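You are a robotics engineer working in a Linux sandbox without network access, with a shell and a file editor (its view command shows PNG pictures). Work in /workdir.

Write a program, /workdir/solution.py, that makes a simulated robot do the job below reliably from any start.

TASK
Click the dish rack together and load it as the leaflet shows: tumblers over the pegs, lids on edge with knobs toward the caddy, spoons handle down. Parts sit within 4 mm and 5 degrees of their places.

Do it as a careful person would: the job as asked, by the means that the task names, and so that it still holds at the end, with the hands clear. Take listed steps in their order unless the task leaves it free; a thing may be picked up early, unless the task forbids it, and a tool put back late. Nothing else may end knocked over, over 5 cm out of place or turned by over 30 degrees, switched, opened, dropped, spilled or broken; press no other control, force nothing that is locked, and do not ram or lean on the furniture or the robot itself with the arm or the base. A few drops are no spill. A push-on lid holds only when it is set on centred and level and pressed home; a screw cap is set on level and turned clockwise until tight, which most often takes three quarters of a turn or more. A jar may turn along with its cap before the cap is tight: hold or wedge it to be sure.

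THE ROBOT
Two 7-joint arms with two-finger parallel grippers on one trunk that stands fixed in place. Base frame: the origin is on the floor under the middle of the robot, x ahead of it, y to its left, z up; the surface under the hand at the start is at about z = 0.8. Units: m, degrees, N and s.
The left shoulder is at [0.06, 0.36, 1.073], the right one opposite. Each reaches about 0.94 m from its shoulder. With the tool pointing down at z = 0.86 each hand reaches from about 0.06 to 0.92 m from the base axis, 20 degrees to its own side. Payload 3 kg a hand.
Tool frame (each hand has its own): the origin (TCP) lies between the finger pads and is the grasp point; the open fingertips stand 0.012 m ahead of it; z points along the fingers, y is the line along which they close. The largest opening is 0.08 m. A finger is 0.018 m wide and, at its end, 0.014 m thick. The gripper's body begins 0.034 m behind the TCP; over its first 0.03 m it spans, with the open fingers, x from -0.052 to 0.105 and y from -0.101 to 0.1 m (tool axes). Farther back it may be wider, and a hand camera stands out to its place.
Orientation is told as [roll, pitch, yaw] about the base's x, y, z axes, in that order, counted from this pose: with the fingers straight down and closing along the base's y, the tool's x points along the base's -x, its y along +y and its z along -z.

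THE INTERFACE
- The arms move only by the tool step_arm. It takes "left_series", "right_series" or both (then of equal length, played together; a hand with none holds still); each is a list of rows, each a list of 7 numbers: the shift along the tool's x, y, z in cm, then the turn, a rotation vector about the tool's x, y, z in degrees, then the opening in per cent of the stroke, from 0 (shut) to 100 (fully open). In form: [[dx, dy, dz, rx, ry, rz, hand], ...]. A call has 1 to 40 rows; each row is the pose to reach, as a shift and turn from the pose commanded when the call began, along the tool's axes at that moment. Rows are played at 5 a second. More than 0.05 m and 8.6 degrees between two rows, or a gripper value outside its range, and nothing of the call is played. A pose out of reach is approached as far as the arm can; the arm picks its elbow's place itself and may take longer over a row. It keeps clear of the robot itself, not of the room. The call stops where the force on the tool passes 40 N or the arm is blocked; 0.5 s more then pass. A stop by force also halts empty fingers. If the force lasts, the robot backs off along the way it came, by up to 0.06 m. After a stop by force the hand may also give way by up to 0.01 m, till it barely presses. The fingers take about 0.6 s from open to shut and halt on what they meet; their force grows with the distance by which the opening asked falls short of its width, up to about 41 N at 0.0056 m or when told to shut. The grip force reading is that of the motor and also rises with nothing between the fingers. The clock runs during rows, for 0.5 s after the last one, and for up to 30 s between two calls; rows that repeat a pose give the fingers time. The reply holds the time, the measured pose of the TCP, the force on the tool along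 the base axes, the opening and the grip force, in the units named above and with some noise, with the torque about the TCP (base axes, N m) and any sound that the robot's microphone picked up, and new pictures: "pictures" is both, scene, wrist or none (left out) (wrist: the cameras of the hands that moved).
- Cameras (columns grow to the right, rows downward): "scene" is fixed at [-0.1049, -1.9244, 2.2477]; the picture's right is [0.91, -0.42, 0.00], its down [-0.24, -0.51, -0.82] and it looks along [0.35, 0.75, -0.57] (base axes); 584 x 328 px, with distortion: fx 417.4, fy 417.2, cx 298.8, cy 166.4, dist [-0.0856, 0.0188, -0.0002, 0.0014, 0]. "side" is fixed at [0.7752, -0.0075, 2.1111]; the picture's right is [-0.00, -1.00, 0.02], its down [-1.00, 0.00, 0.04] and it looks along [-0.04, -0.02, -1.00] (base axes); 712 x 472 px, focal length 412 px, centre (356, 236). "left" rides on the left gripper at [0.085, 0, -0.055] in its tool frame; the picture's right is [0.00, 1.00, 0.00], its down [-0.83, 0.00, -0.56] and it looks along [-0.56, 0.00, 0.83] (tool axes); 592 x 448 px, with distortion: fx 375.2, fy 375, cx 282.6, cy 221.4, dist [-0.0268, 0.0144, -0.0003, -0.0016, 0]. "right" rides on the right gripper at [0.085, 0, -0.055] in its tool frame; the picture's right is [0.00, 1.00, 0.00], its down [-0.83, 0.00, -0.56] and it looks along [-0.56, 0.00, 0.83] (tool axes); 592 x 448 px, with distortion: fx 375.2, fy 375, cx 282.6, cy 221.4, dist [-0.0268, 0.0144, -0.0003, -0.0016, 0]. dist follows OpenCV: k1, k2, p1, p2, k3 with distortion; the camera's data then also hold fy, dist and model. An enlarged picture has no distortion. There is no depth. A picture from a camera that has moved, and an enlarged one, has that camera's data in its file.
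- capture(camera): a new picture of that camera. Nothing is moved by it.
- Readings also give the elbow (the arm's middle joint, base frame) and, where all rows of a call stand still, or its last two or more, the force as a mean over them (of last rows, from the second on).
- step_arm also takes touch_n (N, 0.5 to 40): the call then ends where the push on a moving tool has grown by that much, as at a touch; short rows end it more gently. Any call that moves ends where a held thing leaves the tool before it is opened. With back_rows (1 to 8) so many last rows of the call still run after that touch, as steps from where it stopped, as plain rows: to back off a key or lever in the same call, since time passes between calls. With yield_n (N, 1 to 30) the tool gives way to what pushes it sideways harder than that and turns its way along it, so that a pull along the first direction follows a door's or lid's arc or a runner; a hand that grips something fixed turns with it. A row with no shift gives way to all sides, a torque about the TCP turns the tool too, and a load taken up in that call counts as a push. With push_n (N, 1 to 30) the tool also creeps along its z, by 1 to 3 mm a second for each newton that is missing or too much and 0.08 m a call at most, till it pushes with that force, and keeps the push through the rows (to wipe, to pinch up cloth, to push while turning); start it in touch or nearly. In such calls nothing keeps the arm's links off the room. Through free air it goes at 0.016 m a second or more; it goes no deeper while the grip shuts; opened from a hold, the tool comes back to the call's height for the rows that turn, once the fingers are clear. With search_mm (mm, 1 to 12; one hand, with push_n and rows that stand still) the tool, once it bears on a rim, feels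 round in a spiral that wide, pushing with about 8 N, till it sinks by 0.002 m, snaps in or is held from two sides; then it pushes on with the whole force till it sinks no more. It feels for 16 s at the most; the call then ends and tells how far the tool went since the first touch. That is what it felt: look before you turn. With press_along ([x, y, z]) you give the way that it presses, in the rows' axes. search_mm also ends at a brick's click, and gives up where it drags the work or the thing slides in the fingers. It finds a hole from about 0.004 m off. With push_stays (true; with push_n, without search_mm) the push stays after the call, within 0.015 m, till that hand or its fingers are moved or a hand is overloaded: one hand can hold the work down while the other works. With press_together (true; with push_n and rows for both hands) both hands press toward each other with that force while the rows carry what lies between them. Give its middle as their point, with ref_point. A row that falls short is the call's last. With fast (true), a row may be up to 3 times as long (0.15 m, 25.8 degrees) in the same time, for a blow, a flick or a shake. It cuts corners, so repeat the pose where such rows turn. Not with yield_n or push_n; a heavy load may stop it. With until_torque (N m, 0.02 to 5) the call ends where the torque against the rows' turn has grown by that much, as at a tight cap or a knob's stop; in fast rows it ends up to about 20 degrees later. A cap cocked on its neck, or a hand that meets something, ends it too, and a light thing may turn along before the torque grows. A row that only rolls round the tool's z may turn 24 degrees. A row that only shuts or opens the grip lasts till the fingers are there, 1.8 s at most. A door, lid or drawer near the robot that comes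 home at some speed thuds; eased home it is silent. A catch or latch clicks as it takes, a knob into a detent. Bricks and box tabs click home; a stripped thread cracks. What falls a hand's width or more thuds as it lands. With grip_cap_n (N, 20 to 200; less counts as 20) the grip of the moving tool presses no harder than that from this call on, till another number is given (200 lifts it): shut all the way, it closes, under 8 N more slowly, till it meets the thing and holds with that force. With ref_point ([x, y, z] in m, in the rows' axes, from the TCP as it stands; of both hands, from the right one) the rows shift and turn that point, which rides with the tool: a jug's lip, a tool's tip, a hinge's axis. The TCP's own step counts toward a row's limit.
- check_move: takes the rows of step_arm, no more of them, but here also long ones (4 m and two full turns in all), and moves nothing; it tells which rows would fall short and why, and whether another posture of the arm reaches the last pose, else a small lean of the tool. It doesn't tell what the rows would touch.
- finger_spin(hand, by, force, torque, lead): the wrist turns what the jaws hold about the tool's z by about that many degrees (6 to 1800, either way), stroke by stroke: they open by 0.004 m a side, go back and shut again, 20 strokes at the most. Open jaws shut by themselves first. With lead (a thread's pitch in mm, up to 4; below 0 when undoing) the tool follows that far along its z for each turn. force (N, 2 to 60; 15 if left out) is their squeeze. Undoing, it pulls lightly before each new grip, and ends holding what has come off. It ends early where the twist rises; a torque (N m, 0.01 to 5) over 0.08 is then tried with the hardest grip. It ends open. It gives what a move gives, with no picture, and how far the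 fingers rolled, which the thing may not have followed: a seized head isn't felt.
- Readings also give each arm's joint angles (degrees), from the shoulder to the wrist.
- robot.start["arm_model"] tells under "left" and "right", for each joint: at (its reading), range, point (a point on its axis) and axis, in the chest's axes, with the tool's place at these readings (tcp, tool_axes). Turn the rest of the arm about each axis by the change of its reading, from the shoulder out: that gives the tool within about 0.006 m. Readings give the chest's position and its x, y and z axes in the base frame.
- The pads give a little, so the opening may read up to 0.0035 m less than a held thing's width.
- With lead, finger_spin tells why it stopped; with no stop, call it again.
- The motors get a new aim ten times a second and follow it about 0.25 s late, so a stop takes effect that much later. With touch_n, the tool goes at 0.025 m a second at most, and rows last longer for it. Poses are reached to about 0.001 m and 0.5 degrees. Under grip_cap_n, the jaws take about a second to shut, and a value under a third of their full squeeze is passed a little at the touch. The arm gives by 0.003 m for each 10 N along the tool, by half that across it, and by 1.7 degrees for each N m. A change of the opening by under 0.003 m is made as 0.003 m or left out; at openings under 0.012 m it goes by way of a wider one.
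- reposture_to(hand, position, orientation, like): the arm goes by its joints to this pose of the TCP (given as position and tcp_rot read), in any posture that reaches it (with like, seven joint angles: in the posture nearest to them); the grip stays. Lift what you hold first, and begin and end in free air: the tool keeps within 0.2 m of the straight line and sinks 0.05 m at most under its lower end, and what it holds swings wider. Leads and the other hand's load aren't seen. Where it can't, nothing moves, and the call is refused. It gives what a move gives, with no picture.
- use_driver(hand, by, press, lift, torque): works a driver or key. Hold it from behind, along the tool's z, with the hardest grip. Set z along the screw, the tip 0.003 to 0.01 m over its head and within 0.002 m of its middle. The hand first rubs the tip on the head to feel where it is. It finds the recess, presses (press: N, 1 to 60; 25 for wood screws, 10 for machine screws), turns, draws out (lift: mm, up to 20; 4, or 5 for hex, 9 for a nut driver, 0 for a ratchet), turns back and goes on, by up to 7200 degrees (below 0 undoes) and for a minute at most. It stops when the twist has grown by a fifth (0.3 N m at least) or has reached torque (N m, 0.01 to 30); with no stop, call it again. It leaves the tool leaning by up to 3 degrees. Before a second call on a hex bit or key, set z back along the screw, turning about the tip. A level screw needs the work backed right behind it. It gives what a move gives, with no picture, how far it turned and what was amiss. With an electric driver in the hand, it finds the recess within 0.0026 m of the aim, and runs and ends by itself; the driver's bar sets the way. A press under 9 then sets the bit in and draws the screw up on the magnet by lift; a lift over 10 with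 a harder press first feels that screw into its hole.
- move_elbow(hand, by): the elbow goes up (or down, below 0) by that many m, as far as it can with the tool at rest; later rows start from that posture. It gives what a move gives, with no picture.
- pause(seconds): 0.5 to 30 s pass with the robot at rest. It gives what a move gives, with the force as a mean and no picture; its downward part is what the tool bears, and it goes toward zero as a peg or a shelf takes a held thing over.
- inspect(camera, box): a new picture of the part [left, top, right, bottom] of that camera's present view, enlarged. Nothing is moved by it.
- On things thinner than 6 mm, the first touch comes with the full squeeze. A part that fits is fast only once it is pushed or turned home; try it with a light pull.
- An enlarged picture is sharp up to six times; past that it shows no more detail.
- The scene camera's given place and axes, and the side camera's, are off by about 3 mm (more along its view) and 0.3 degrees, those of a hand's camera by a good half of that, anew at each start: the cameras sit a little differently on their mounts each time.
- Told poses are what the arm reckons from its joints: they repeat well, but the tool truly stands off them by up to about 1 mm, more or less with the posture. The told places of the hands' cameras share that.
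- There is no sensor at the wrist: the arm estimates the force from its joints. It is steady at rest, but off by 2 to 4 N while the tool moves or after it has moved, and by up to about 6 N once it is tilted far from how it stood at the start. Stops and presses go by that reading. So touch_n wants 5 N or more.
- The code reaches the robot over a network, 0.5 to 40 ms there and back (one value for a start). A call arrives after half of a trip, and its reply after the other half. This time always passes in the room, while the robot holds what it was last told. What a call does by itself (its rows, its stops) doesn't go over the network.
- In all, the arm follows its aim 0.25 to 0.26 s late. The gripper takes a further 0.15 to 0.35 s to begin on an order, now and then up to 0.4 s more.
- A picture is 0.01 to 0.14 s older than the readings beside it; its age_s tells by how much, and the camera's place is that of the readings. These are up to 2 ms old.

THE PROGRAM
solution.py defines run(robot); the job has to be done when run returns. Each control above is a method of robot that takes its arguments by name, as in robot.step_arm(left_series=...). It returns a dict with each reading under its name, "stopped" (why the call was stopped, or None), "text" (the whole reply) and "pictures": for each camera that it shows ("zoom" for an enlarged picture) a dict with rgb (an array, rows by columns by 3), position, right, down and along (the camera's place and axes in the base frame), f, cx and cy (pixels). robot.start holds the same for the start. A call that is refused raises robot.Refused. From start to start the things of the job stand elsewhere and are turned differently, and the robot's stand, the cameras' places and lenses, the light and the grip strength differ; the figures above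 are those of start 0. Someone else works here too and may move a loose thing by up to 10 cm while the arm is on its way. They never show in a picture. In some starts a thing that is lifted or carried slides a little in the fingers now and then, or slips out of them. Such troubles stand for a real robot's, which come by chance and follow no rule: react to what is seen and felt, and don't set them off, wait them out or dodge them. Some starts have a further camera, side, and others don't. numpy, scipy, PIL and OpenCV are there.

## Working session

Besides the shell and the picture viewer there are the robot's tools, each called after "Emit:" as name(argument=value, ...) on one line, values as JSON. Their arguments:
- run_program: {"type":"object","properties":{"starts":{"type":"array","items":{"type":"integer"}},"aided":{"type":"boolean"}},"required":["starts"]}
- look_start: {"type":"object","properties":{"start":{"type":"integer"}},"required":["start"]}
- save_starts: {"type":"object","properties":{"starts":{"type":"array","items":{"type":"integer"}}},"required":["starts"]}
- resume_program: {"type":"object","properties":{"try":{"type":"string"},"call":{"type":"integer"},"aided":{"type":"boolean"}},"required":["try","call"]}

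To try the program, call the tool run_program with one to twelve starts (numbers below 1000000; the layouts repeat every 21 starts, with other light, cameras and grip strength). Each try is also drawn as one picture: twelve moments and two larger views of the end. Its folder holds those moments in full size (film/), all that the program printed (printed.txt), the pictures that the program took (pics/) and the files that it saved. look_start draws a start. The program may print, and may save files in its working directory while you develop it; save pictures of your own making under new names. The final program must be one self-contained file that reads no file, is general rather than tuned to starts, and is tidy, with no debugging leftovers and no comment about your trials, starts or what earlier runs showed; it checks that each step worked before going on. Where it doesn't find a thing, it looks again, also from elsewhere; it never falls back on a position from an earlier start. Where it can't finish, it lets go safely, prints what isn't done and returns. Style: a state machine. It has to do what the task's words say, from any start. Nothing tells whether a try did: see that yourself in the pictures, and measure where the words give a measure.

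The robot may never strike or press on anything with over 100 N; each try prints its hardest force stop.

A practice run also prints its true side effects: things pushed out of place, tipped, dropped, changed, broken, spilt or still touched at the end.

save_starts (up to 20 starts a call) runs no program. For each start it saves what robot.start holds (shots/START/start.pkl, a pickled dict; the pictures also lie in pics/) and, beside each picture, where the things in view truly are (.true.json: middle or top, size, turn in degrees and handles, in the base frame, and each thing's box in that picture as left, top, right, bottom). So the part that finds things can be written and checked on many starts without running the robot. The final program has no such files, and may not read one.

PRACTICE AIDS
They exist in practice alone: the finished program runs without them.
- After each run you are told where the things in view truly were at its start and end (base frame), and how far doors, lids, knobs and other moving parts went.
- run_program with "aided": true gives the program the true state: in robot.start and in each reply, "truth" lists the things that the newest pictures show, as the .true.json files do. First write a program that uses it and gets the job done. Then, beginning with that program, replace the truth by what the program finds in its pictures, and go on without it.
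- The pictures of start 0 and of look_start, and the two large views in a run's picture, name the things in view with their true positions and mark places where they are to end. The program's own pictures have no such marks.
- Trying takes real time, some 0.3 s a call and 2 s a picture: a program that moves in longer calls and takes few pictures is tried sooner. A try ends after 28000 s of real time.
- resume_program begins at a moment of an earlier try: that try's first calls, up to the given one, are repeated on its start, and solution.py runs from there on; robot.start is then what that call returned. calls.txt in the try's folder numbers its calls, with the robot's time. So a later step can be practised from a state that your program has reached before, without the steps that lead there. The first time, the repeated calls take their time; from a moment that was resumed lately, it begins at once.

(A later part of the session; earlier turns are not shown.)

```bash
cd /workdir; python3 -c "
from PIL import Image
import glob,os
ims=[]
for s in range(21):
    f=f'shots/{s}/pics/000_side.png'
    if os.path.exists(f): ims.append((s,Image.open(f)))
print([(s,i.size) for s,i in ims])
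import pickle
for s in range(21):
    d=pickle.load(open(f'shots/{s}/start.pkl','rb'))
    for c in ['scene','side','left']:
        if c in d['pictures']:
            p=d['pictures'][c]; print(s,c,p['position'],p['along'],p['f'],p['rgb'].shape,p.get('dist'))
"
```

```text
[(0, (712, 472)), (1, (712, 472)), (2, (712, 472)), (3, (712, 472)), (4, (712, 472)), (5, (712, 472)), (6, (712, 472)), (7, (712, 472)), (8, (712, 472)), (9, (712, 472)), (10, (712, 472)), (11, (712, 472)), (12, (712, 472)), (13, (712, 472)), (14, (712, 472)), (15, (712, 472)), (16, (712, 472)), (17, (712, 472)), (18, (712, 472)), (19, (712, 472)), (20, (712, 472))]
0 scene [-0.1049 -1.9244  2.2477] [ 0.3483  0.7455 -0.5682] 417.4 (328, 584, 3) [-0.0856  0.0188 -0.0002  0.0014  0.    ]
0 side [ 0.7752 -0.0075  2.1111] [-0.0406 -0.0161 -0.999 ] 411.9 (472, 712, 3) None
0 left [0.5813 0.1566 1.1972] [ 5.640e-01 -6.000e-04 -8.258e-01] 375.2 (448, 592, 3) [-0.0268  0.0144 -0.0003 -0.0016  0.    ]
1 scene [-0.1914 -1.078   2.32  ] [ 0.423   0.4784 -0.7695] 417.4 (328, 584, 3) [-0.0856  0.0188 -0.0002  0.0014  0.    ]
1 side [ 0.8048 -0.0058  2.1188] [-0.1758 -0.06   -0.9826] 520.2 (472, 712, 3) None
1 left [0.4153 0.1456 1.1264] [ 0.5634 -0.0017 -0.8262] 375.2 (448, 592, 3) [-0.0268  0.0144 -0.0003 -0.0016  0.    ]
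2 scene [ 0.9087 -1.2245  1.8379] [-0.1815  0.716  -0.6741] 356.7 (328, 584, 3) [-0.0856  0.0188 -0.0002  0.0014  0.    ]
2 side [0.3656 0.1375 2.0181] [ 0.2217 -0.1325 -0.9661] 391.1 (472, 712, 3) None
2 left [0.5419 0.1695 1.167 ] [ 5.621e-01  1.000e-04 -8.271e-01] 375.2 (448, 592, 3) [-0.0268  0.0144 -0.0003 -0.0016  0.    ]
3 scene [ 0.4854 -1.0133  1.6469] [ 0.188   0.6707 -0.7175] 349.1 (328, 584, 3) [-0.0856  0.0188 -0.0002  0.0014  0.    ]
3 side [ 0.9612 -0.1098  2.0904] [-0.285   0.0216 -0.9583] 546.4 (472, 712, 3) None
3 left [0.247  0.0444 1.1965] [ 0.5635  0.0014 -0.8262] 375.2 (448, 592, 3) [-0.0268  0.0144 -0.0003 -0.0016  0.    ]
4 scene [ 0.457  -0.9059  1.7723] [ 0.2057  0.576  -0.7911] 269.1 (328, 584, 3) [-0.0856  0.0188 -0.0002  0.0014  0.    ]
4 side [ 0.436  -0.3378  2.0673] [ 0.1281  0.1545 -0.9797] 433.8 (472, 712, 3) None
4 left [0.3197 0.065  1.1387] [ 0.5633  0.0013 -0.8263] 375.2 (448, 592, 3) [-0.0268  0.0144 -0.0003 -0.0016  0.    ]
5 scene [ 0.287  -0.7699  1.8567] [ 0.2886  0.4767 -0.8304] 288.9 (328, 584, 3) [-0.0856  0.0188 -0.0002  0.0014  0.    ]
5 side [1.0303 0.1223 2.0876] [-0.2666 -0.0907 -0.9595] 459.0 (472, 712, 3) None
5 left [0.571  0.2061 1.1542] [ 5.631e-01 -5.000e-04 -8.264e-01] 375.2 (448, 592, 3) [-0.0268  0.0144 -0.0003 -0.0016  0.    ]
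6 scene [ 0.1403 -0.9182  2.1277] [ 0.3126  0.4268 -0.8486] 407.6 (328, 584, 3) [-0.0856  0.0188 -0.0002  0.0014  0.    ]
6 side [ 1.0374 -0.1259  2.0449] [-0.2533 -0.0578 -0.9657] 498.5 (472, 712, 3) None
6 left [0.4289 0.1076 1.1223] [ 0.5629 -0.0013 -0.8266] 375.2 (448, 592, 3) [-0.0268  0.0144 -0.0003 -0.0016  0.    ]
7 scene [ 0.275  -0.9623  2.1069] [ 0.2295  0.5023 -0.8337] 399.5 (328, 584, 3) [-0.0856  0.0188 -0.0002  0.0014  0.    ]
7 side [0.4062 0.2361 2.0387] [ 0.1242 -0.2313 -0.9649] 341.6 (472, 712, 3) None
7 left [0.5609 0.1581 1.1571] [ 5.614e-01  1.000e-04 -8.276e-01] 375.2 (448, 592, 3) [-0.0268  0.0144 -0.0003 -0.0016  0.    ]
8 scene [-0.0075 -0.8155  1.535 ] [ 0.5867  0.5171 -0.6233] 397.6 (328, 584, 3) [-0.0856  0.0188 -0.0002  0.0014  0.    ]
8 side [0.8772 0.183  2.0823] [-0.2316 -0.1882 -0.9544] 491.5 (472, 712, 3) None
8 left [0.5415 0.1759 1.143 ] [ 0.5626 -0.0009 -0.8267] 375.2 (448, 592, 3) [-0.0268  0.0144 -0.0003 -0.0016  0.    ]
9 scene [-0.1906 -1.0901  1.7648] [ 0.5899  0.5515 -0.5898] 417.4 (328, 584, 3) [-0.0856  0.0188 -0.0002  0.0014  0.    ]
9 side [ 0.8245 -0.0106  2.1495] [-0.1607 -0.0541 -0.9855] 509.2 (472, 712, 3) None
9 left [0.4472 0.136  1.1801] [ 5.615e-01 -6.000e-04 -8.275e-01] 375.2 (448, 592, 3) [-0.0268  0.0144 -0.0003 -0.0016  0.    ]
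10 scene [ 0.1249 -1.2288  1.7797] [ 0.4077  0.654  -0.6373] 417.4 (328, 584, 3) [-0.0856  0.0188 -0.0002  0.0014  0.    ]
10 side [ 0.4341 -0.2863  2.0858] [ 0.1115  0.1286 -0.9854] 450.2 (472, 712, 3) None
10 left [0.5797 0.1615 1.204 ] [ 0.5614  0.0009 -0.8276] 375.2 (448, 592, 3) [-0.0268  0.0144 -0.0003 -0.0016  0.    ]
11 scene [ 0.5621 -1.0752  1.5578] [ 0.1279  0.7588 -0.6387] 298.4 (328, 584, 3) [-0.0856  0.0188 -0.0002  0.0014  0.    ]
11 side [ 0.4261 -0.4754  2.0015] [ 0.1748  0.2333 -0.9566] 415.8 (472, 712, 3) None
11 left [0.3939 0.0827 1.116 ] [ 0.5622 -0.0009 -0.827 ] 375.2 (448, 592, 3) [-0.0268  0.0144 -0.0003 -0.0016  0.    ]
12 scene [ 0.3474 -0.9283  1.5502] [ 0.3196  0.6788 -0.6612] 327.8 (328, 584, 3) [-0.0856  0.0188 -0.0002  0.0014  0.    ]
12 side [ 0.272  -0.3611  2.3402] [ 0.245   0.1568 -0.9567] 648.4 (472, 712, 3) None
12 left [0.5667 0.2147 1.1635] [ 5.633e-01 -5.000e-04 -8.262e-01] 375.2 (448, 592, 3) [-0.0268  0.0144 -0.0003 -0.0016  0.    ]
13 scene [ 0.4355 -0.9739  1.626 ] [ 0.1956  0.705  -0.6817] 361.0 (328, 584, 3) [-0.0856  0.0188 -0.0002  0.0014  0.    ]
13 side [ 0.7564 -0.0073  2.155 ] [-0.0493 -0.0217 -0.9985] 473.9 (472, 712, 3) None
13 left [0.4698 0.1712 1.1909] [ 5.624e-01 -7.000e-04 -8.269e-01] 375.2 (448, 592, 3) [-0.0268  0.0144 -0.0003 -0.0016  0.    ]
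14 scene [ 0.9544 -1.0827  2.126 ] [-0.1989  0.5313 -0.8235] 310.6 (328, 584, 3) [-0.0856  0.0188 -0.0002  0.0014  0.    ]
14 side [ 0.4151 -0.1579  2.1033] [ 0.1736  0.0161 -0.9847] 530.7 (472, 712, 3) None
14 left [0.4532 0.0249 1.125 ] [ 5.629e-01  4.000e-04 -8.265e-01] 375.2 (448, 592, 3) [-0.0268  0.0144 -0.0003 -0.0016  0.    ]
15 scene [-0.0267 -1.2019  1.8131] [ 0.4889  0.5888 -0.6436] 417.4 (328, 584, 3) [-0.0856  0.0188 -0.0002  0.0014  0.    ]
15 side [ 0.3391 -0.2947  2.0497] [ 0.1942  0.109  -0.9749] 494.7 (472, 712, 3) None
15 left [0.5617 0.0175 1.1142] [ 5.614e-01 -5.000e-04 -8.275e-01] 375.2 (448, 592, 3) [-0.0268  0.0144 -0.0003 -0.0016  0.    ]
16 scene [-0.1938 -0.9926  1.7459] [ 0.6089  0.4774 -0.6335] 417.4 (328, 584, 3) [-0.0856  0.0188 -0.0002  0.0014  0.    ]
16 side [ 1.0188 -0.1865  2.0385] [-0.2868  0.0752 -0.955 ] 523.0 (472, 712, 3) None
16 left [0.467  0.1476 1.1799] [ 5.623e-01  6.000e-04 -8.269e-01] 375.2 (448, 592, 3) [-0.0268  0.0144 -0.0003 -0.0016  0.    ]
17 scene [ 0.2423 -0.8422  2.1591] [ 0.2739  0.4507 -0.8496] 359.5 (328, 584, 3) [-0.0856  0.0188 -0.0002  0.0014  0.    ]
17 side [0.9725 0.1393 2.0453] [-0.2444 -0.1457 -0.9587] 481.8 (472, 712, 3) None
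17 left [0.5459 0.11   1.1716] [ 5.636e-01 -5.000e-04 -8.261e-01] 375.2 (448, 592, 3) [-0.0268  0.0144 -0.0003 -0.0016  0.    ]
18 scene [ 0.5014 -0.8858  1.8661] [ 0.1517  0.5395 -0.8282] 311.0 (328, 584, 3) [-0.0856  0.0188 -0.0002  0.0014  0.    ]
18 side [ 0.9062 -0.3832  2.1117] [-0.1914  0.171  -0.9665] 346.3 (472, 712, 3) None
18 left [0.487  0.1336 1.1611] [ 5.631e-01 -5.000e-04 -8.264e-01] 375.2 (448, 592, 3) [-0.0268  0.0144 -0.0003 -0.0016  0.    ]
19 scene [ 0.5611 -0.8316  1.783 ] [ 0.1524  0.5793 -0.8007] 296.6 (328, 584, 3) [-0.0856  0.0188 -0.0002  0.0014  0.    ]
19 side [ 0.8081 -0.1133  2.0891] [-0.1226  0.0574 -0.9908] 379.6 (472, 712, 3) None
19 left [0.5169 0.2357 1.1541] [ 5.614e-01 -7.000e-04 -8.275e-01] 375.2 (448, 592, 3) [-0.0268  0.0144 -0.0003 -0.0016  0.    ]
20 scene [ 0.1247 -1.629   1.9919] [ 0.3319  0.7487 -0.5737] 417.4 (328, 584, 3) [-0.0856  0.0188 -0.0002  0.0014  0.    ]
20 side [1.01   0.1682 2.0713] [-0.2795 -0.1306 -0.9512] 465.1 (472, 712, 3) None
20 left [0.5724 0.1282 1.1217] [ 0.5609  0.0012 -0.8279] 375.2 (448, 592, 3) [-0.0268  0.0144 -0.0003 -0.0016  0.    ]
```

```bash
cd /workdir; cat > solution.py <<'E'
import pickle
from PIL import Image
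def run(robot):
    print(robot.start.keys())
    print(robot.start.get('truth'))
    for n,(cam,box) in enumerate([('side',[412,70,612,170]),('side',[420,78,520,158]),('side',[505,78,605,158]),('side',[180,115,290,260]),('side',[295,115,405,260]),('side',[150,270,240,350]),('side',[250,250,430,350]),('side',[430,160,570,340]),('scene',[345,125,430,205])]):
        r=robot.inspect(camera=cam,box=box)
        p=r['pictures']['zoom']
        print(n,{k:(v.shape if k=='rgb' else v) for k,v in p.items()})
    print(r['text'])
E
```

```text
(no output)
```

Emit:
run_program(starts=[0], aided=true)

```text
start 0: the program ran to its end; ended at 0 s after 9 calls; force stops 0; side effects: none; picture: runs/003_start0/film.png
truly, at the start (base frame, m): rack base middle [0.881, -0.001, 0.829], turned -80.0 degrees; small tumbler middle [0.469, -0.372, 0.844], turned -93.0 degrees; small tumbler middle [0.465, -0.477, 0.844], turned -93.0 degrees; small tumbler middle [0.46, -0.582, 0.844], turned -93.0 degrees; small tumbler middle [0.564, -0.376, 0.844], turned -93.0 degrees; small tumbler middle [0.56, -0.481, 0.844], turned -93.0 degrees; small tumbler middle [0.555, -0.586, 0.844], turned -93.0 degrees; rack basket middle [0.877, 0.356, 0.837], turned -93.0 degrees; large washed lid middle [0.858, -0.404, 0.823], turned -93.0 degrees; large washed lid middle [0.85, -0.589, 0.823], turned -93.0 degrees; small washed lid middle [0.691, -0.432, 0.823], turned -83.0 degrees; small washed lid middle [0.686, -0.594, 0.823], turned 11.0 degrees; spoon caddy middle [0.5, 0.463, 0.842], turned 51.0 degrees; red-handled spoon middle [0.528, 0.023, 0.805], turned 96.0 degrees; red-handled spoon middle [0.484, -0.047, 0.805], turned 91.0 degrees; red-handled spoon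 middle [0.545, -0.102, 0.805], turned 94.0 degrees
truly, at the end (base frame, m): rack base middle [0.881, -0.001, 0.829], turned -80.0 degrees; small tumbler middle [0.469, -0.372, 0.844], turned -93.0 degrees; small tumbler middle [0.465, -0.477, 0.844], turned -93.0 degrees; small tumbler middle [0.46, -0.582, 0.844], turned -93.0 degrees; small tumbler middle [0.564, -0.376, 0.844], turned -93.0 degrees; small tumbler middle [0.56, -0.481, 0.844], turned -93.0 degrees; small tumbler middle [0.555, -0.586, 0.844], turned -93.0 degrees; rack basket middle [0.877, 0.356, 0.837], turned -93.0 degrees; large washed lid middle [0.858, -0.404, 0.823], turned -93.0 degrees; large washed lid middle [0.85, -0.589, 0.823], turned -93.0 degrees; small washed lid middle [0.691, -0.432, 0.823], turned -83.0 degrees; small washed lid middle [0.686, -0.594, 0.823], turned 11.0 degrees; spoon caddy middle [0.5, 0.463, 0.842], turned 51.0 degrees; red-handled spoon middle [0.528, 0.023, 0.805], turned 96.0 degrees; red-handled spoon middle [0.484, -0.047, 0.805], turned 91.0 degrees; red-handled spoon middle [0.545, -0.102, 0.805], turned 94.0 degrees
right': array([-2.000e-04, -9.999e-01,  1.610e-02]), 'down': array([-9.992e-01,  9.000e-04,  4.060e-02]), 'along': array([-0.0406, -0.0161, -0.999 ]), 'f': 1466.3, 'cx': -199.4, 'cy': 649.0, 'age_s': 0.049, 'rgb': (472, 712, 3)}
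1 {'position': array([ 0.7752, -0.0075,  2.1111]), 'right': array([-2.000e-04, -9.999e-01,  1.610e-02]), 'down': array([-9.992e-01,  9.000e-04,  4.060e-02]), 'along': array([-0.0406, -0.0161, -0.999 ]), 'f': 2430.2, 'cx': -316.6, 'cy': 932.2, 'age_s': 0.079, 'rgb': (472, 712, 3)}
2 {'position': array([ 0.7752, -0.0075,  2.1111]), 'right': array([-2.000e-04, -9.999e-01,  1.610e-02]), 'down': array([-9.992e-01,  9.000e-04,  4.060e-02]), 'along': array([-0.0406, -0.0161, -0.999 ]), 'f': 2430.2, 'cx': -818.1, 'cy': 932.2, 'age_s': 0.099, 'rgb': (472, 712, 3)}
3 {'position': array([ 0.7752, -0.0075,  2.1111]), 'right': array([-2.000e-04, -9.999e-01,  1.610e-02]), 'down': array([-9.992e-01,  9.000e-04,  4.060e-02]), 'along': array([-0.0406, -0.0161, -0.999 ]), 'f': 1340.8, 'cx': 749.9, 'cy': 393.9, 'age_s': 0.063, 'rgb': (472, 712, 3)}
4 {'position': array([ 0.7752, -0.0075,  2.1111]), 'right': array([-2.000e-04, -9.999e-01,  1.610e-02]), 'down': array([-9.992e-01,  9.000e-04,  4.060e-02]), 'along': array([-0.0406, -0.0161, -0.999 ]), 'f': 1340.8, 'cx': 375.5, 'cy': 393.9, 'age_s': 0.093, 'rgb': (472, 712, 3)}
5 {'position': array([ 0.7752, -0.0075,  2.1111]), 'right': array([-2.000e-04, -9.999e-01,  1.610e-02]), 'down': array([-9.992e-01,  9.000e-04,  4.060e-02]), 'along': array([-0.0406, -0.0161, -0.999 ]), 'f': 2430.2, 'cx': 1305.9, 'cy': -200.6, 'age_s': 0.057, 'rgb': (472, 712, 3)}
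6 {'position': array([ 0.7752, -0.0075,  2.1111]), 'right': array([-2.000e-04, -9.999e-01,  1.610e-02]), 'down': array([-9.992e-01,  9.000e-04,  4.060e-02]), 'along': array([-0.0406, -0.0161, -0.999 ]), 'f': 1629.3, 'cx': 419.3, 'cy': -17.2, 'age_s': 0.087, 'rgb': (472, 712, 3)}
7 {'position': array([ 0.7752, -0.0075,  2.1111]), 'right': array([-2.000e-04, -9.999e-01,  1.610e-02]), 'down': array([-9.992e-01,  9.000e-04,  4.060e-02]), 'along': array([-0.0406, -0.0161, -0.999 ]), 'f': 1080.1, 'cx': -21.6, 'cy': 199.3, 'age_s': 0.05, 'rgb': (472, 712, 3)}
8 {'position': array([-0.1049, -1.9244,  2.2477]), 'right': array([ 0.906 , -0.4233,  0.    ]), 'down': array([-0.2405, -0.5148, -0.8229]), 'along': array([ 0.3483,  0.7455, -0.5682]), 'f': 1693.5, 'cx': -70.1, 'cy': 169.2, 'age_s': 0.052, 'rgb': (327, 584, 3)}
4.06 times; it has an f, cx and cy of its own
```

```bash
cd /workdir; ls -R runs/003_start0; cat runs/003_start0/calls.txt; head -c 3000 runs/003_start0/printed.txt
```

```text
runs/003_start0:
calls.txt
film
film.png
pics
printed.txt
solution.py

runs/003_start0/film:
00_0s.png
01_0s.png
02_0s.png
03_0s.png
04_0s.png
05_0s.png
06_0s.png
07_0s.png
08_0s.png
09_0s.png
10_0s.png
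11_0s.png

runs/003_start0/pics:
000_left.json
000_left.png
000_right.json
000_right.png
000_scene.json
000_scene.png
000_side.json
000_side.png
001_zoom.json
001_zoom.png
002_zoom.json
002_zoom.png
003_zoom.json
003_zoom.png
004_zoom.json
004_zoom.png
005_zoom.json
005_zoom.png
006_zoom.json
006_zoom.png
007_zoom.json
007_zoom.png
008_zoom.json
008_zoom.png
009_zoom.json
009_zoom.png
1 0.1 s inspect
2 0.1 s inspect
3 0.1 s inspect
4 0.1 s inspect
5 0.2 s inspect
6 0.2 s inspect
7 0.2 s inspect
8 0.3 s inspect
9 0.3 s inspect
dict_keys(['stopped', 'text', 'time_s', 'left_position', 'left_tcp_rot', 'left_force', 'left_torque', 'left_grip_width', 'left_grasp_force', 'left_joint angles', 'left_elbow', 'right_position', 'right_tcp_rot', 'right_force', 'right_torque', 'right_grip_width', 'right_grasp_force', 'right_joint angles', 'right_elbow', 'chest position', 'chest axes', 'truth', 'pictures', 'arm_model'])
[{'name': 'rack base', 'centre': [0.881, -0.001, 0.829], 'size': [0.22, 0.36, 0.059], 'yaw': -80.0, 'tilt': 0, 'foot_top_z': [0.8, 0.859]}, {'name': 'small tumbler', 'centre': [0.469, -0.372, 0.844], 'size': [0.058, 0.058, 0.08], 'yaw': -93.0, 'tilt': 180, 'foot_top_z': [0.804, 0.884]}, {'name': 'small tumbler', 'centre': [0.465, -0.477, 0.844], 'size': [0.058, 0.058, 0.08], 'yaw': -93.0, 'tilt': 180, 'foot_top_z': [0.804, 0.884]}, {'name': 'small tumbler', 'centre': [0.46, -0.582, 0.844], 'size': [0.058, 0.058, 0.08], 'yaw': -93.0, 'tilt': 180, 'foot_top_z': [0.804, 0.884]}, {'name': 'small tumbler', 'centre': [0.564, -0.376, 0.844], 'size': [0.058, 0.058, 0.08], 'yaw': -93.0, 'tilt': 180, 'foot_top_z': [0.804, 0.884]}, {'name': 'small tumbler', 'centre': [0.56, -0.481, 0.844], 'size': [0.058, 0.058, 0.08], 'yaw': -93.0, 'tilt': 180, 'foot_top_z': [0.804, 0.884]}, {'name':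 'small tumbler', 'centre': [0.555, -0.586, 0.844], 'size': [0.058, 0.058, 0.08], 'yaw': -93.0, 'tilt': 180, 'foot_top_z': [0.804, 0.884]}, {'name': 'rack basket', 'centre': [0.877, 0.356, 0.837], 'size': [0.22, 0.36, 0.075], 'yaw': -93.0, 'tilt': 0, 'foot_top_z': [0.8, 0.875]}, {'name': 'large washed lid', 'centre': [0.858, -0.404, 0.823], 'size': [0.15, 0.15, 0.038], 'yaw': -93.0, 'tilt': 0, 'foot_top_z': [0.804, 0.842]}, {'name': 'large washed lid', 'centre': [0.85, -0.589, 0.823], 'size': [0.15, 0.15, 0.038], 'yaw': -93.0, 'tilt': 0, 'foot_top_z': [0.804, 0.842]}, {'name': 'small washed lid', 'centre': [0.691, -0.432, 0.823], 'size': [0.12, 0.12, 0.038], 'yaw': -83.0, 'tilt': 0, 'foot_top_z': [0.804, 0.842]}, {'name': 'small washed lid', 'centre': [0.686, -0.594, 0.823], 'size': [0.12, 0.12, 0.038], 'yaw': 11.0, 'tilt': 0, 'foot_top_z': [0.804, 0.842]}, {'name': 'spoon caddy', 'centre': [0.5, 0.463, 0.842], 'size': [0.205, 0.037, 0.085], 'yaw': 51.0, 'tilt': 0, 'foot_top_z': [0.8, 0.885]}, {'name': 'red-handled spoon', 'centre': [0.528, 0.023, 0.805], 'size': [0.031, 0.01, 0.158], 'yaw': 96.0, 'tilt': 90, 'foot_top_z': [0.8, 0.81]}, {'name': 'red-handled spoon', 'centre': [0.484, -0.047, 0.805], 'size': [0.031, 0.01, 0.158], 'yaw': 91.0, 'tilt': 90, 'foot_top_z': [0.8, 0.81]}, {'name': 'red-handled spoon', 'centre': [0.545, -0.102, 0.805], 'size': [0.031, 0.01, 0.158], 'yaw': 94.0, 'tilt': 90, 'foot_top_z': [0.8, 0.81]}]
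0 {'position': array([ 0.7752, -0.0075,  2.1111]), 'right': array([-2.000e-04, -9.999e-01,  1.610e-02]), 'down': array([-9.992e-01,  9.000e-04,  4.060e-02]), 'along': array([-0.0406, -0.0161, -0.999 ]), 'f': 1466.3, 'cx': -199.4, 'cy': 649.0, 'age_s': 0.049, 'rgb': (472, 712, 3
```

View /workdir/runs/003_start0/film.png

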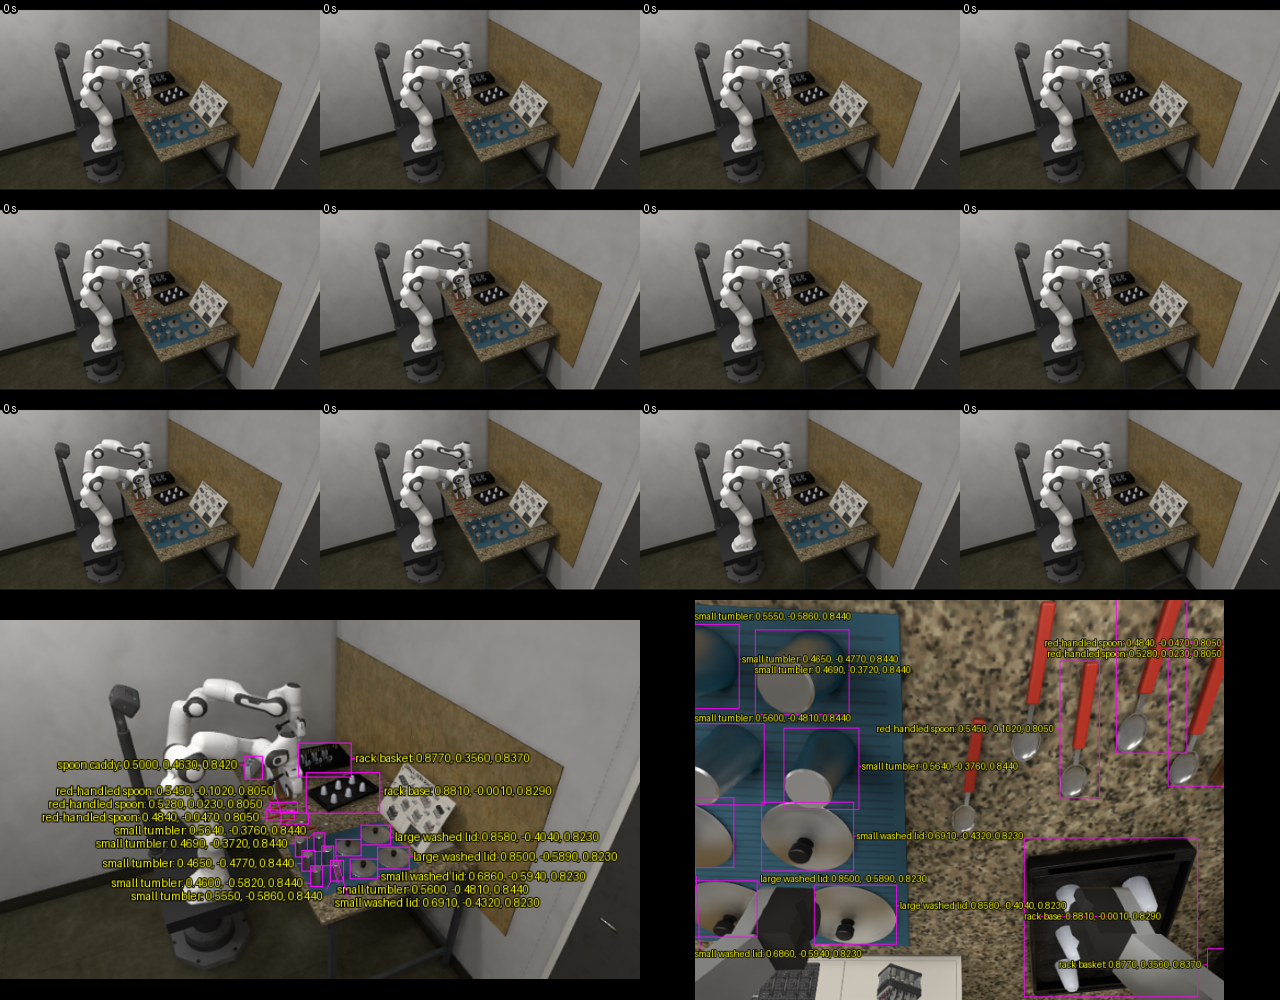

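View /workdir/runs/003_start0/pics/001_zoom.png

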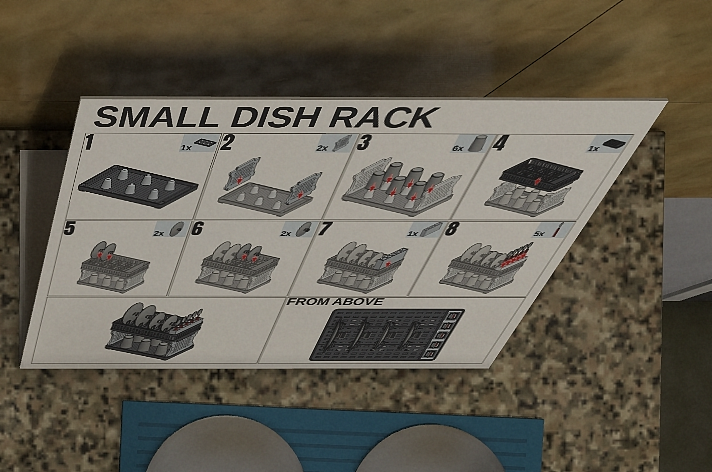

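View /workdir/runs/003_start0/pics/002_zoom.png

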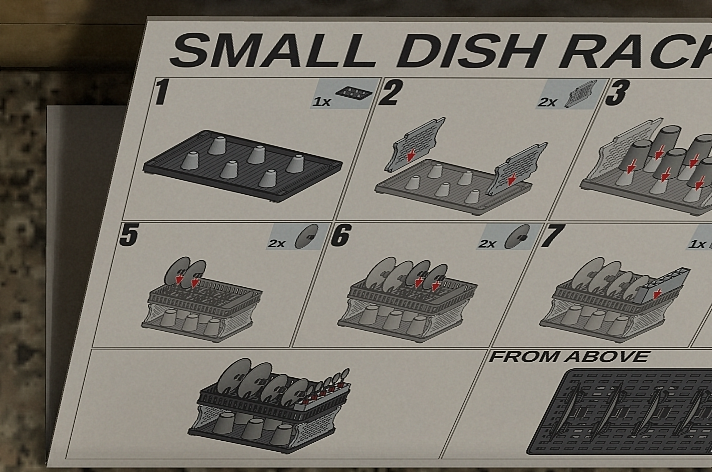

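View /workdir/runs/003_start0/pics/003_zoom.png

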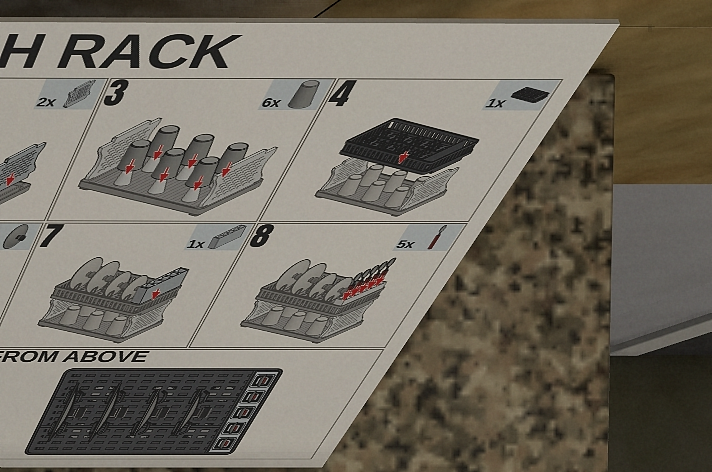

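View /workdir/runs/003_start0/pics/007_zoom.png

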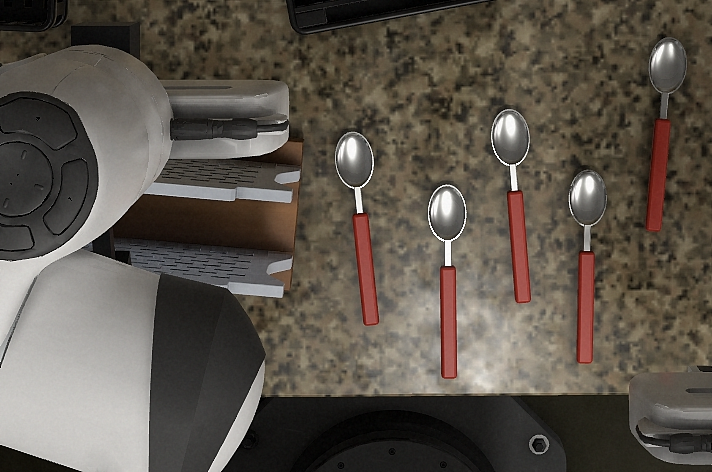

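```bash
cd /workdir; mkdir -p v; cat > mont.py <<'E'
import sys
from PIL import Image, ImageDraw
def mont(files,out,cols=2,scale=1.0,labels=None):
    ims=[Image.open(f).convert('RGB') if isinstance(f,str) else Image.fromarray(f) for f in files]
    ims=[i.resize((int(i.width*scale),int(i.height*scale)),Image.LANCZOS) for i in ims]
    w=max(i.width for i in ims);h=max(i.height for i in ims)
    rows=(len(ims)+cols-1)//cols
    M=Image.new('RGB',(w*cols,h*rows))
    for k,i in enumerate(ims):
        M.paste(i,((k%cols)*w,(k//cols)*h))
        l=labels[k] if labels else (files[k][-28:] if isinstance(files[k],str) else str(k))
        ImageDraw.Draw(M).text(((k%cols)*w+3,(k//cols)*h+3),str(l),fill=(255,255,0))
    M.save(out)
if __name__=='__main__':
    mont(sys.argv[4:],sys.argv[1],int(sys.argv[2]),float(sys.argv[3]))
E
python3 mont.py v/a.png 2 1 runs/003_start0/pics/00{4,5,6,8}_zoom.png
python3 mont.py v/b.png 3 0.9 shots/{1,2,3,4,5,6}/pics/000_side.png
```

```text
(no output)
```

View /workdir/v/a.png

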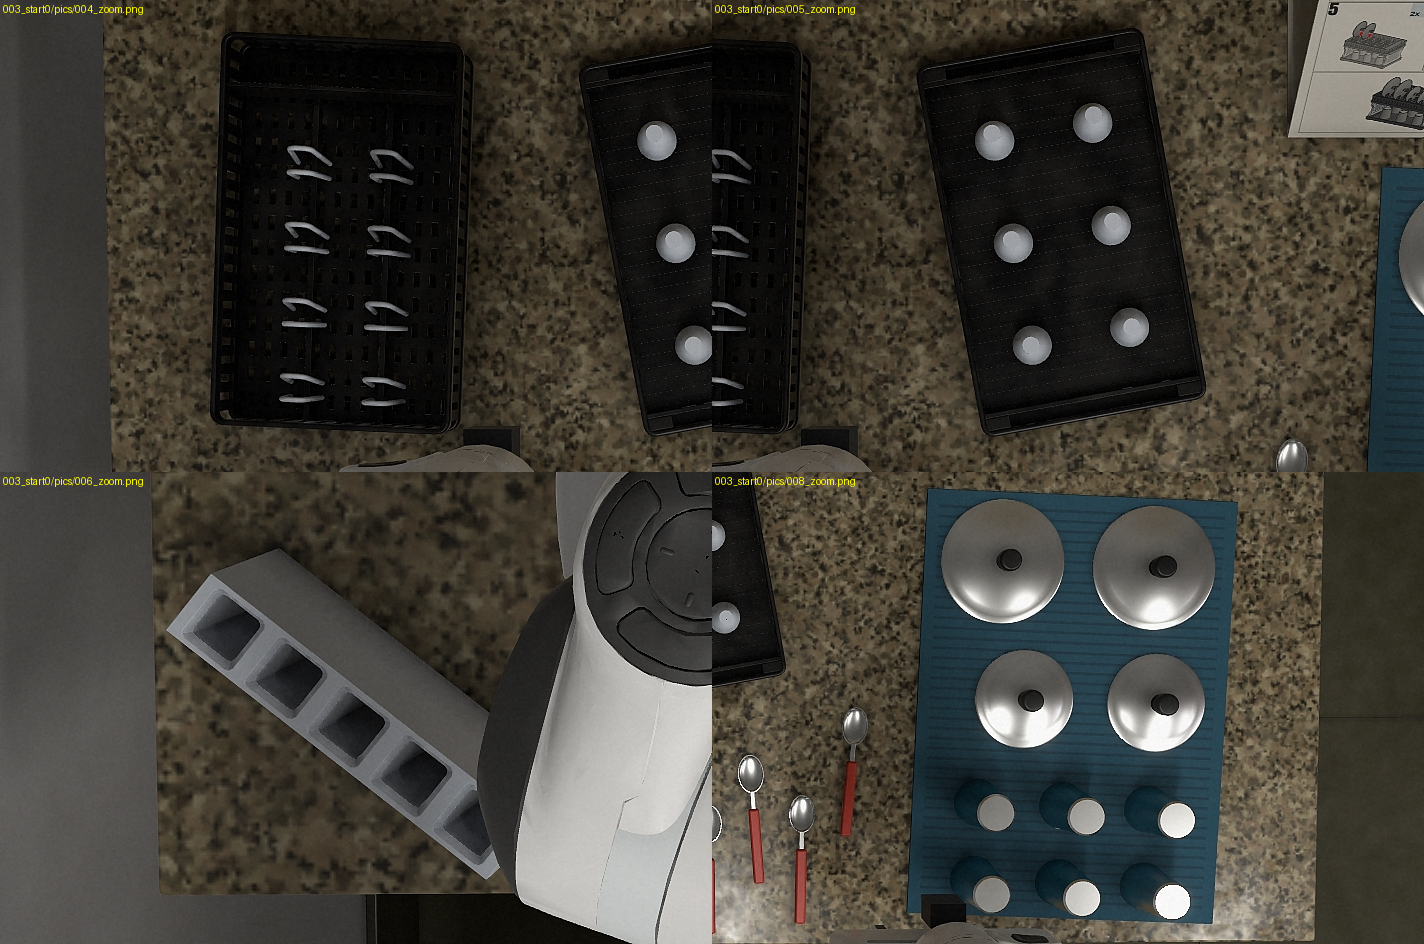

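View /workdir/v/b.png

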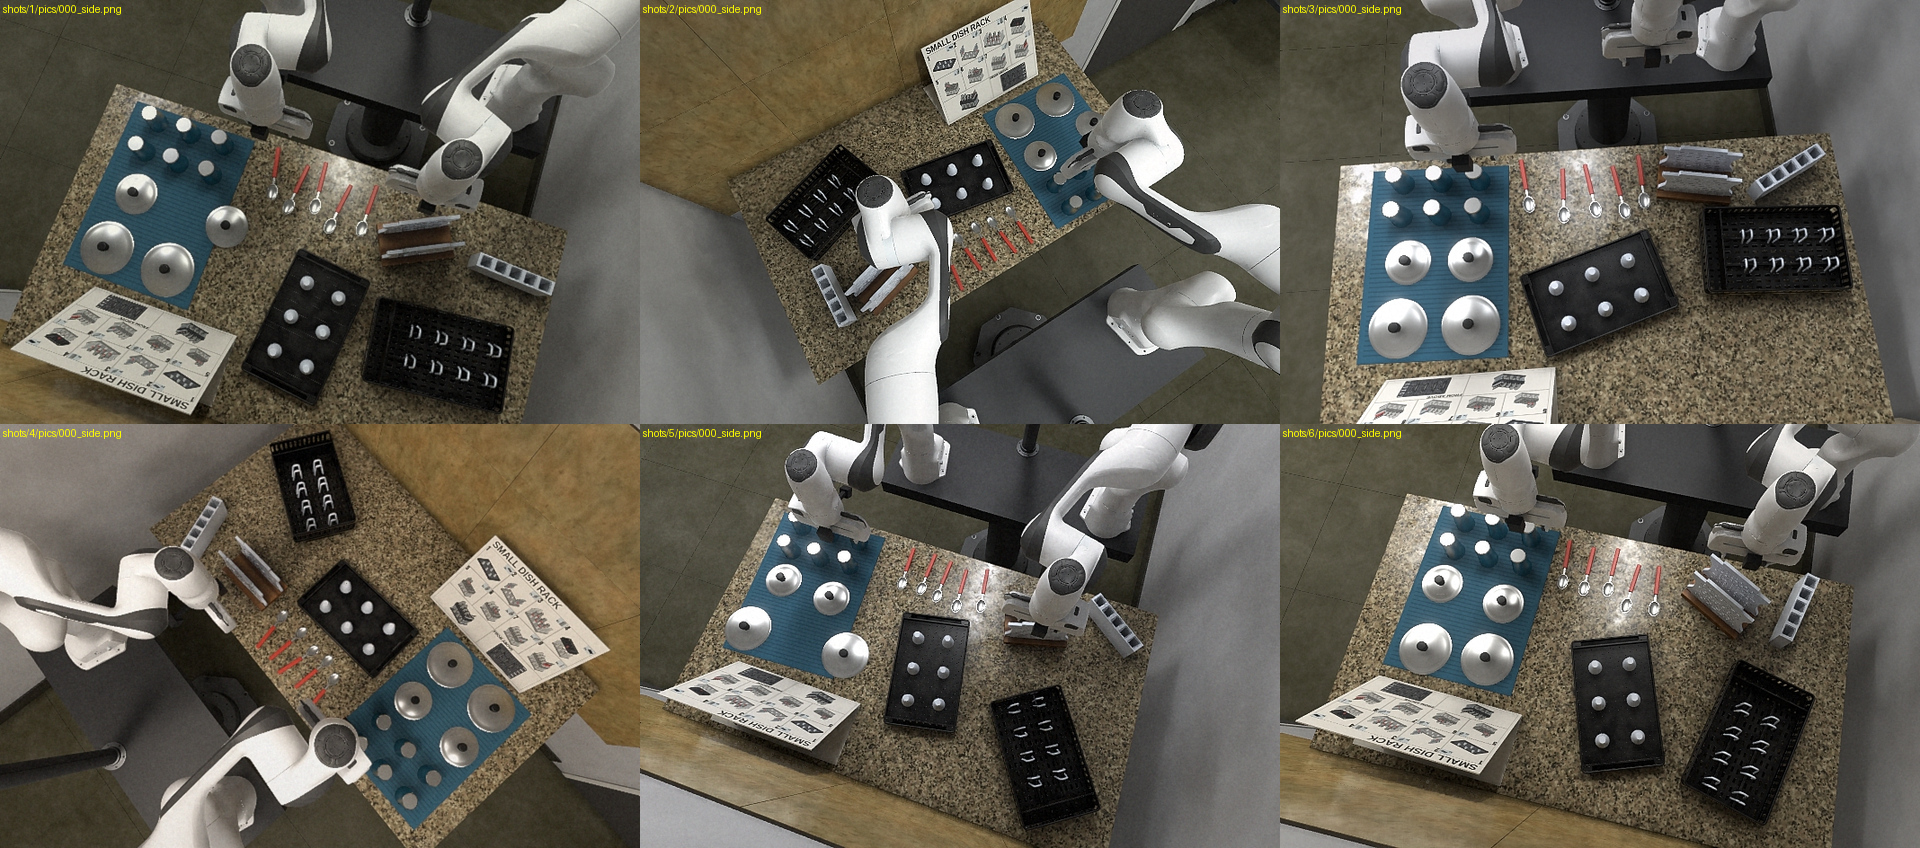

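```bash
cd /workdir; python3 mont.py v/a.png 4 0.68 shots/{7,8,9,10,11,12,13,14,15,16,17,18,19,20}/pics/000_side.png
```

```text
(no output)
```

View /workdir/v/a.png

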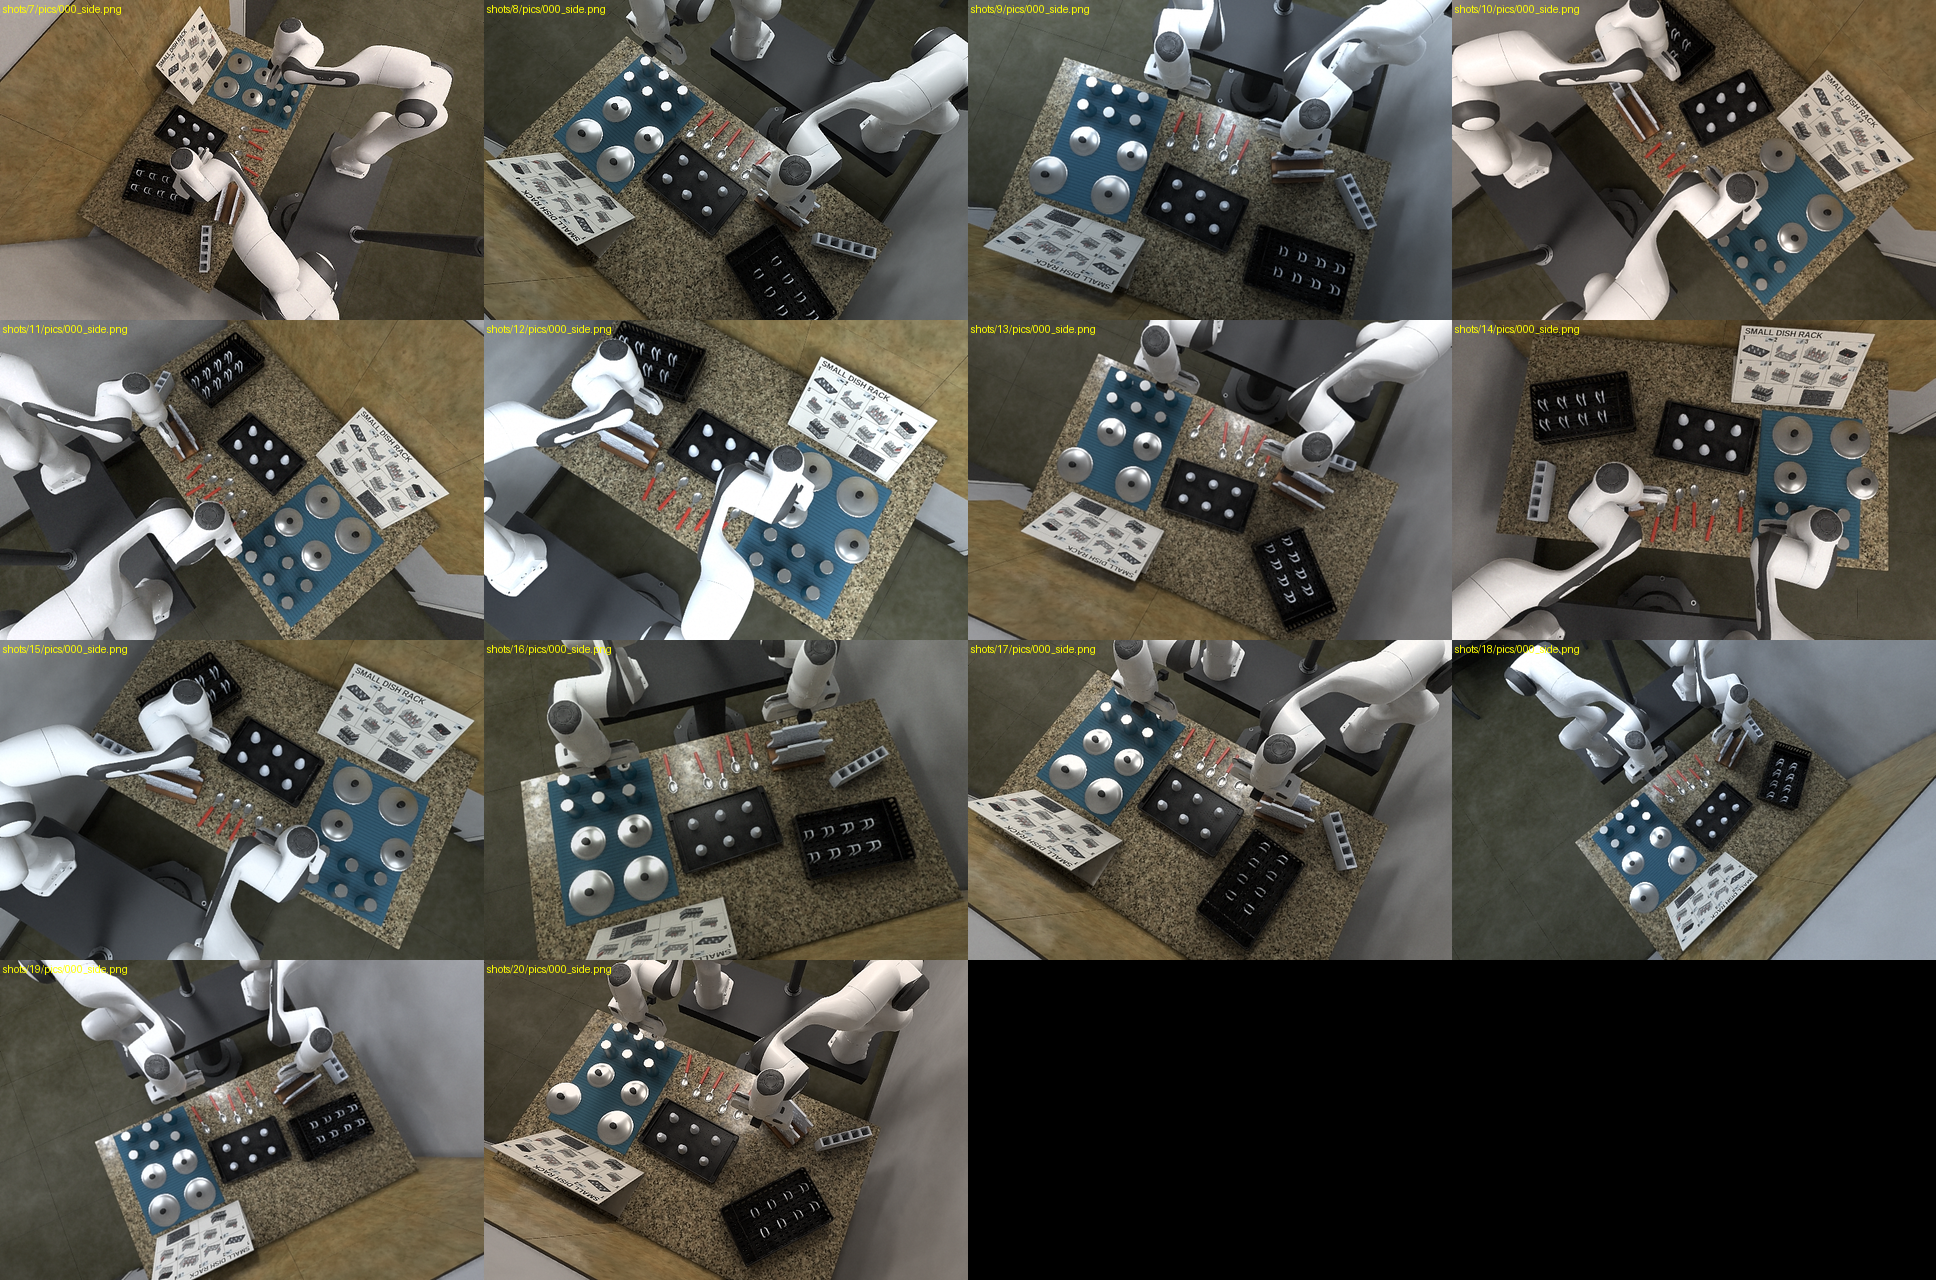

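Emit:
look_start(start=3)

```text
time_s: 0.0
left_position: [0.3329, 0.0444, 1.1412]
left_tcp_rot: [-0.1, 0.0, 0.1]
left_force: [0.0, 0.0, 0.0]
left_torque: [0.0, 0.0, 0.0]
left_grip_width: 0.0799
left_grasp_force: 0.0
left_joint angles: [38.5, -25.8, 9.2, 134.2, 4.2, 71.3, 45.6]
left_elbow: [0.0021, 0.3899, 1.3931]
right_position: [0.5468, -0.3432, 1.1557]
right_tcp_rot: [-0.1, -0.1, 0.1]
right_force: [0.0, 0.0, 0.0]
right_torque: [0.0, 0.0, 0.0]
right_grip_width: 0.0799
right_grasp_force: 0.1
right_joint angles: [2.6, -13.3, -0.5, 120.8, -0.3, 72.4, 2.0]
right_elbow: [0.068, -0.36, 1.4001]
chest position: [0.0, -0.0001, 1.0732]
chest axes: [[1.0, 0.0, 0.0], [0.0, 1.0, 0.0], [0.0, 0.0, 1.0]]
pictures: runs/004_start3/pics/000_scene.png, runs/004_start3/pics/000_right.png, runs/004_start3/pics/000_left.png, runs/004_start3/pics/000_side.png
```

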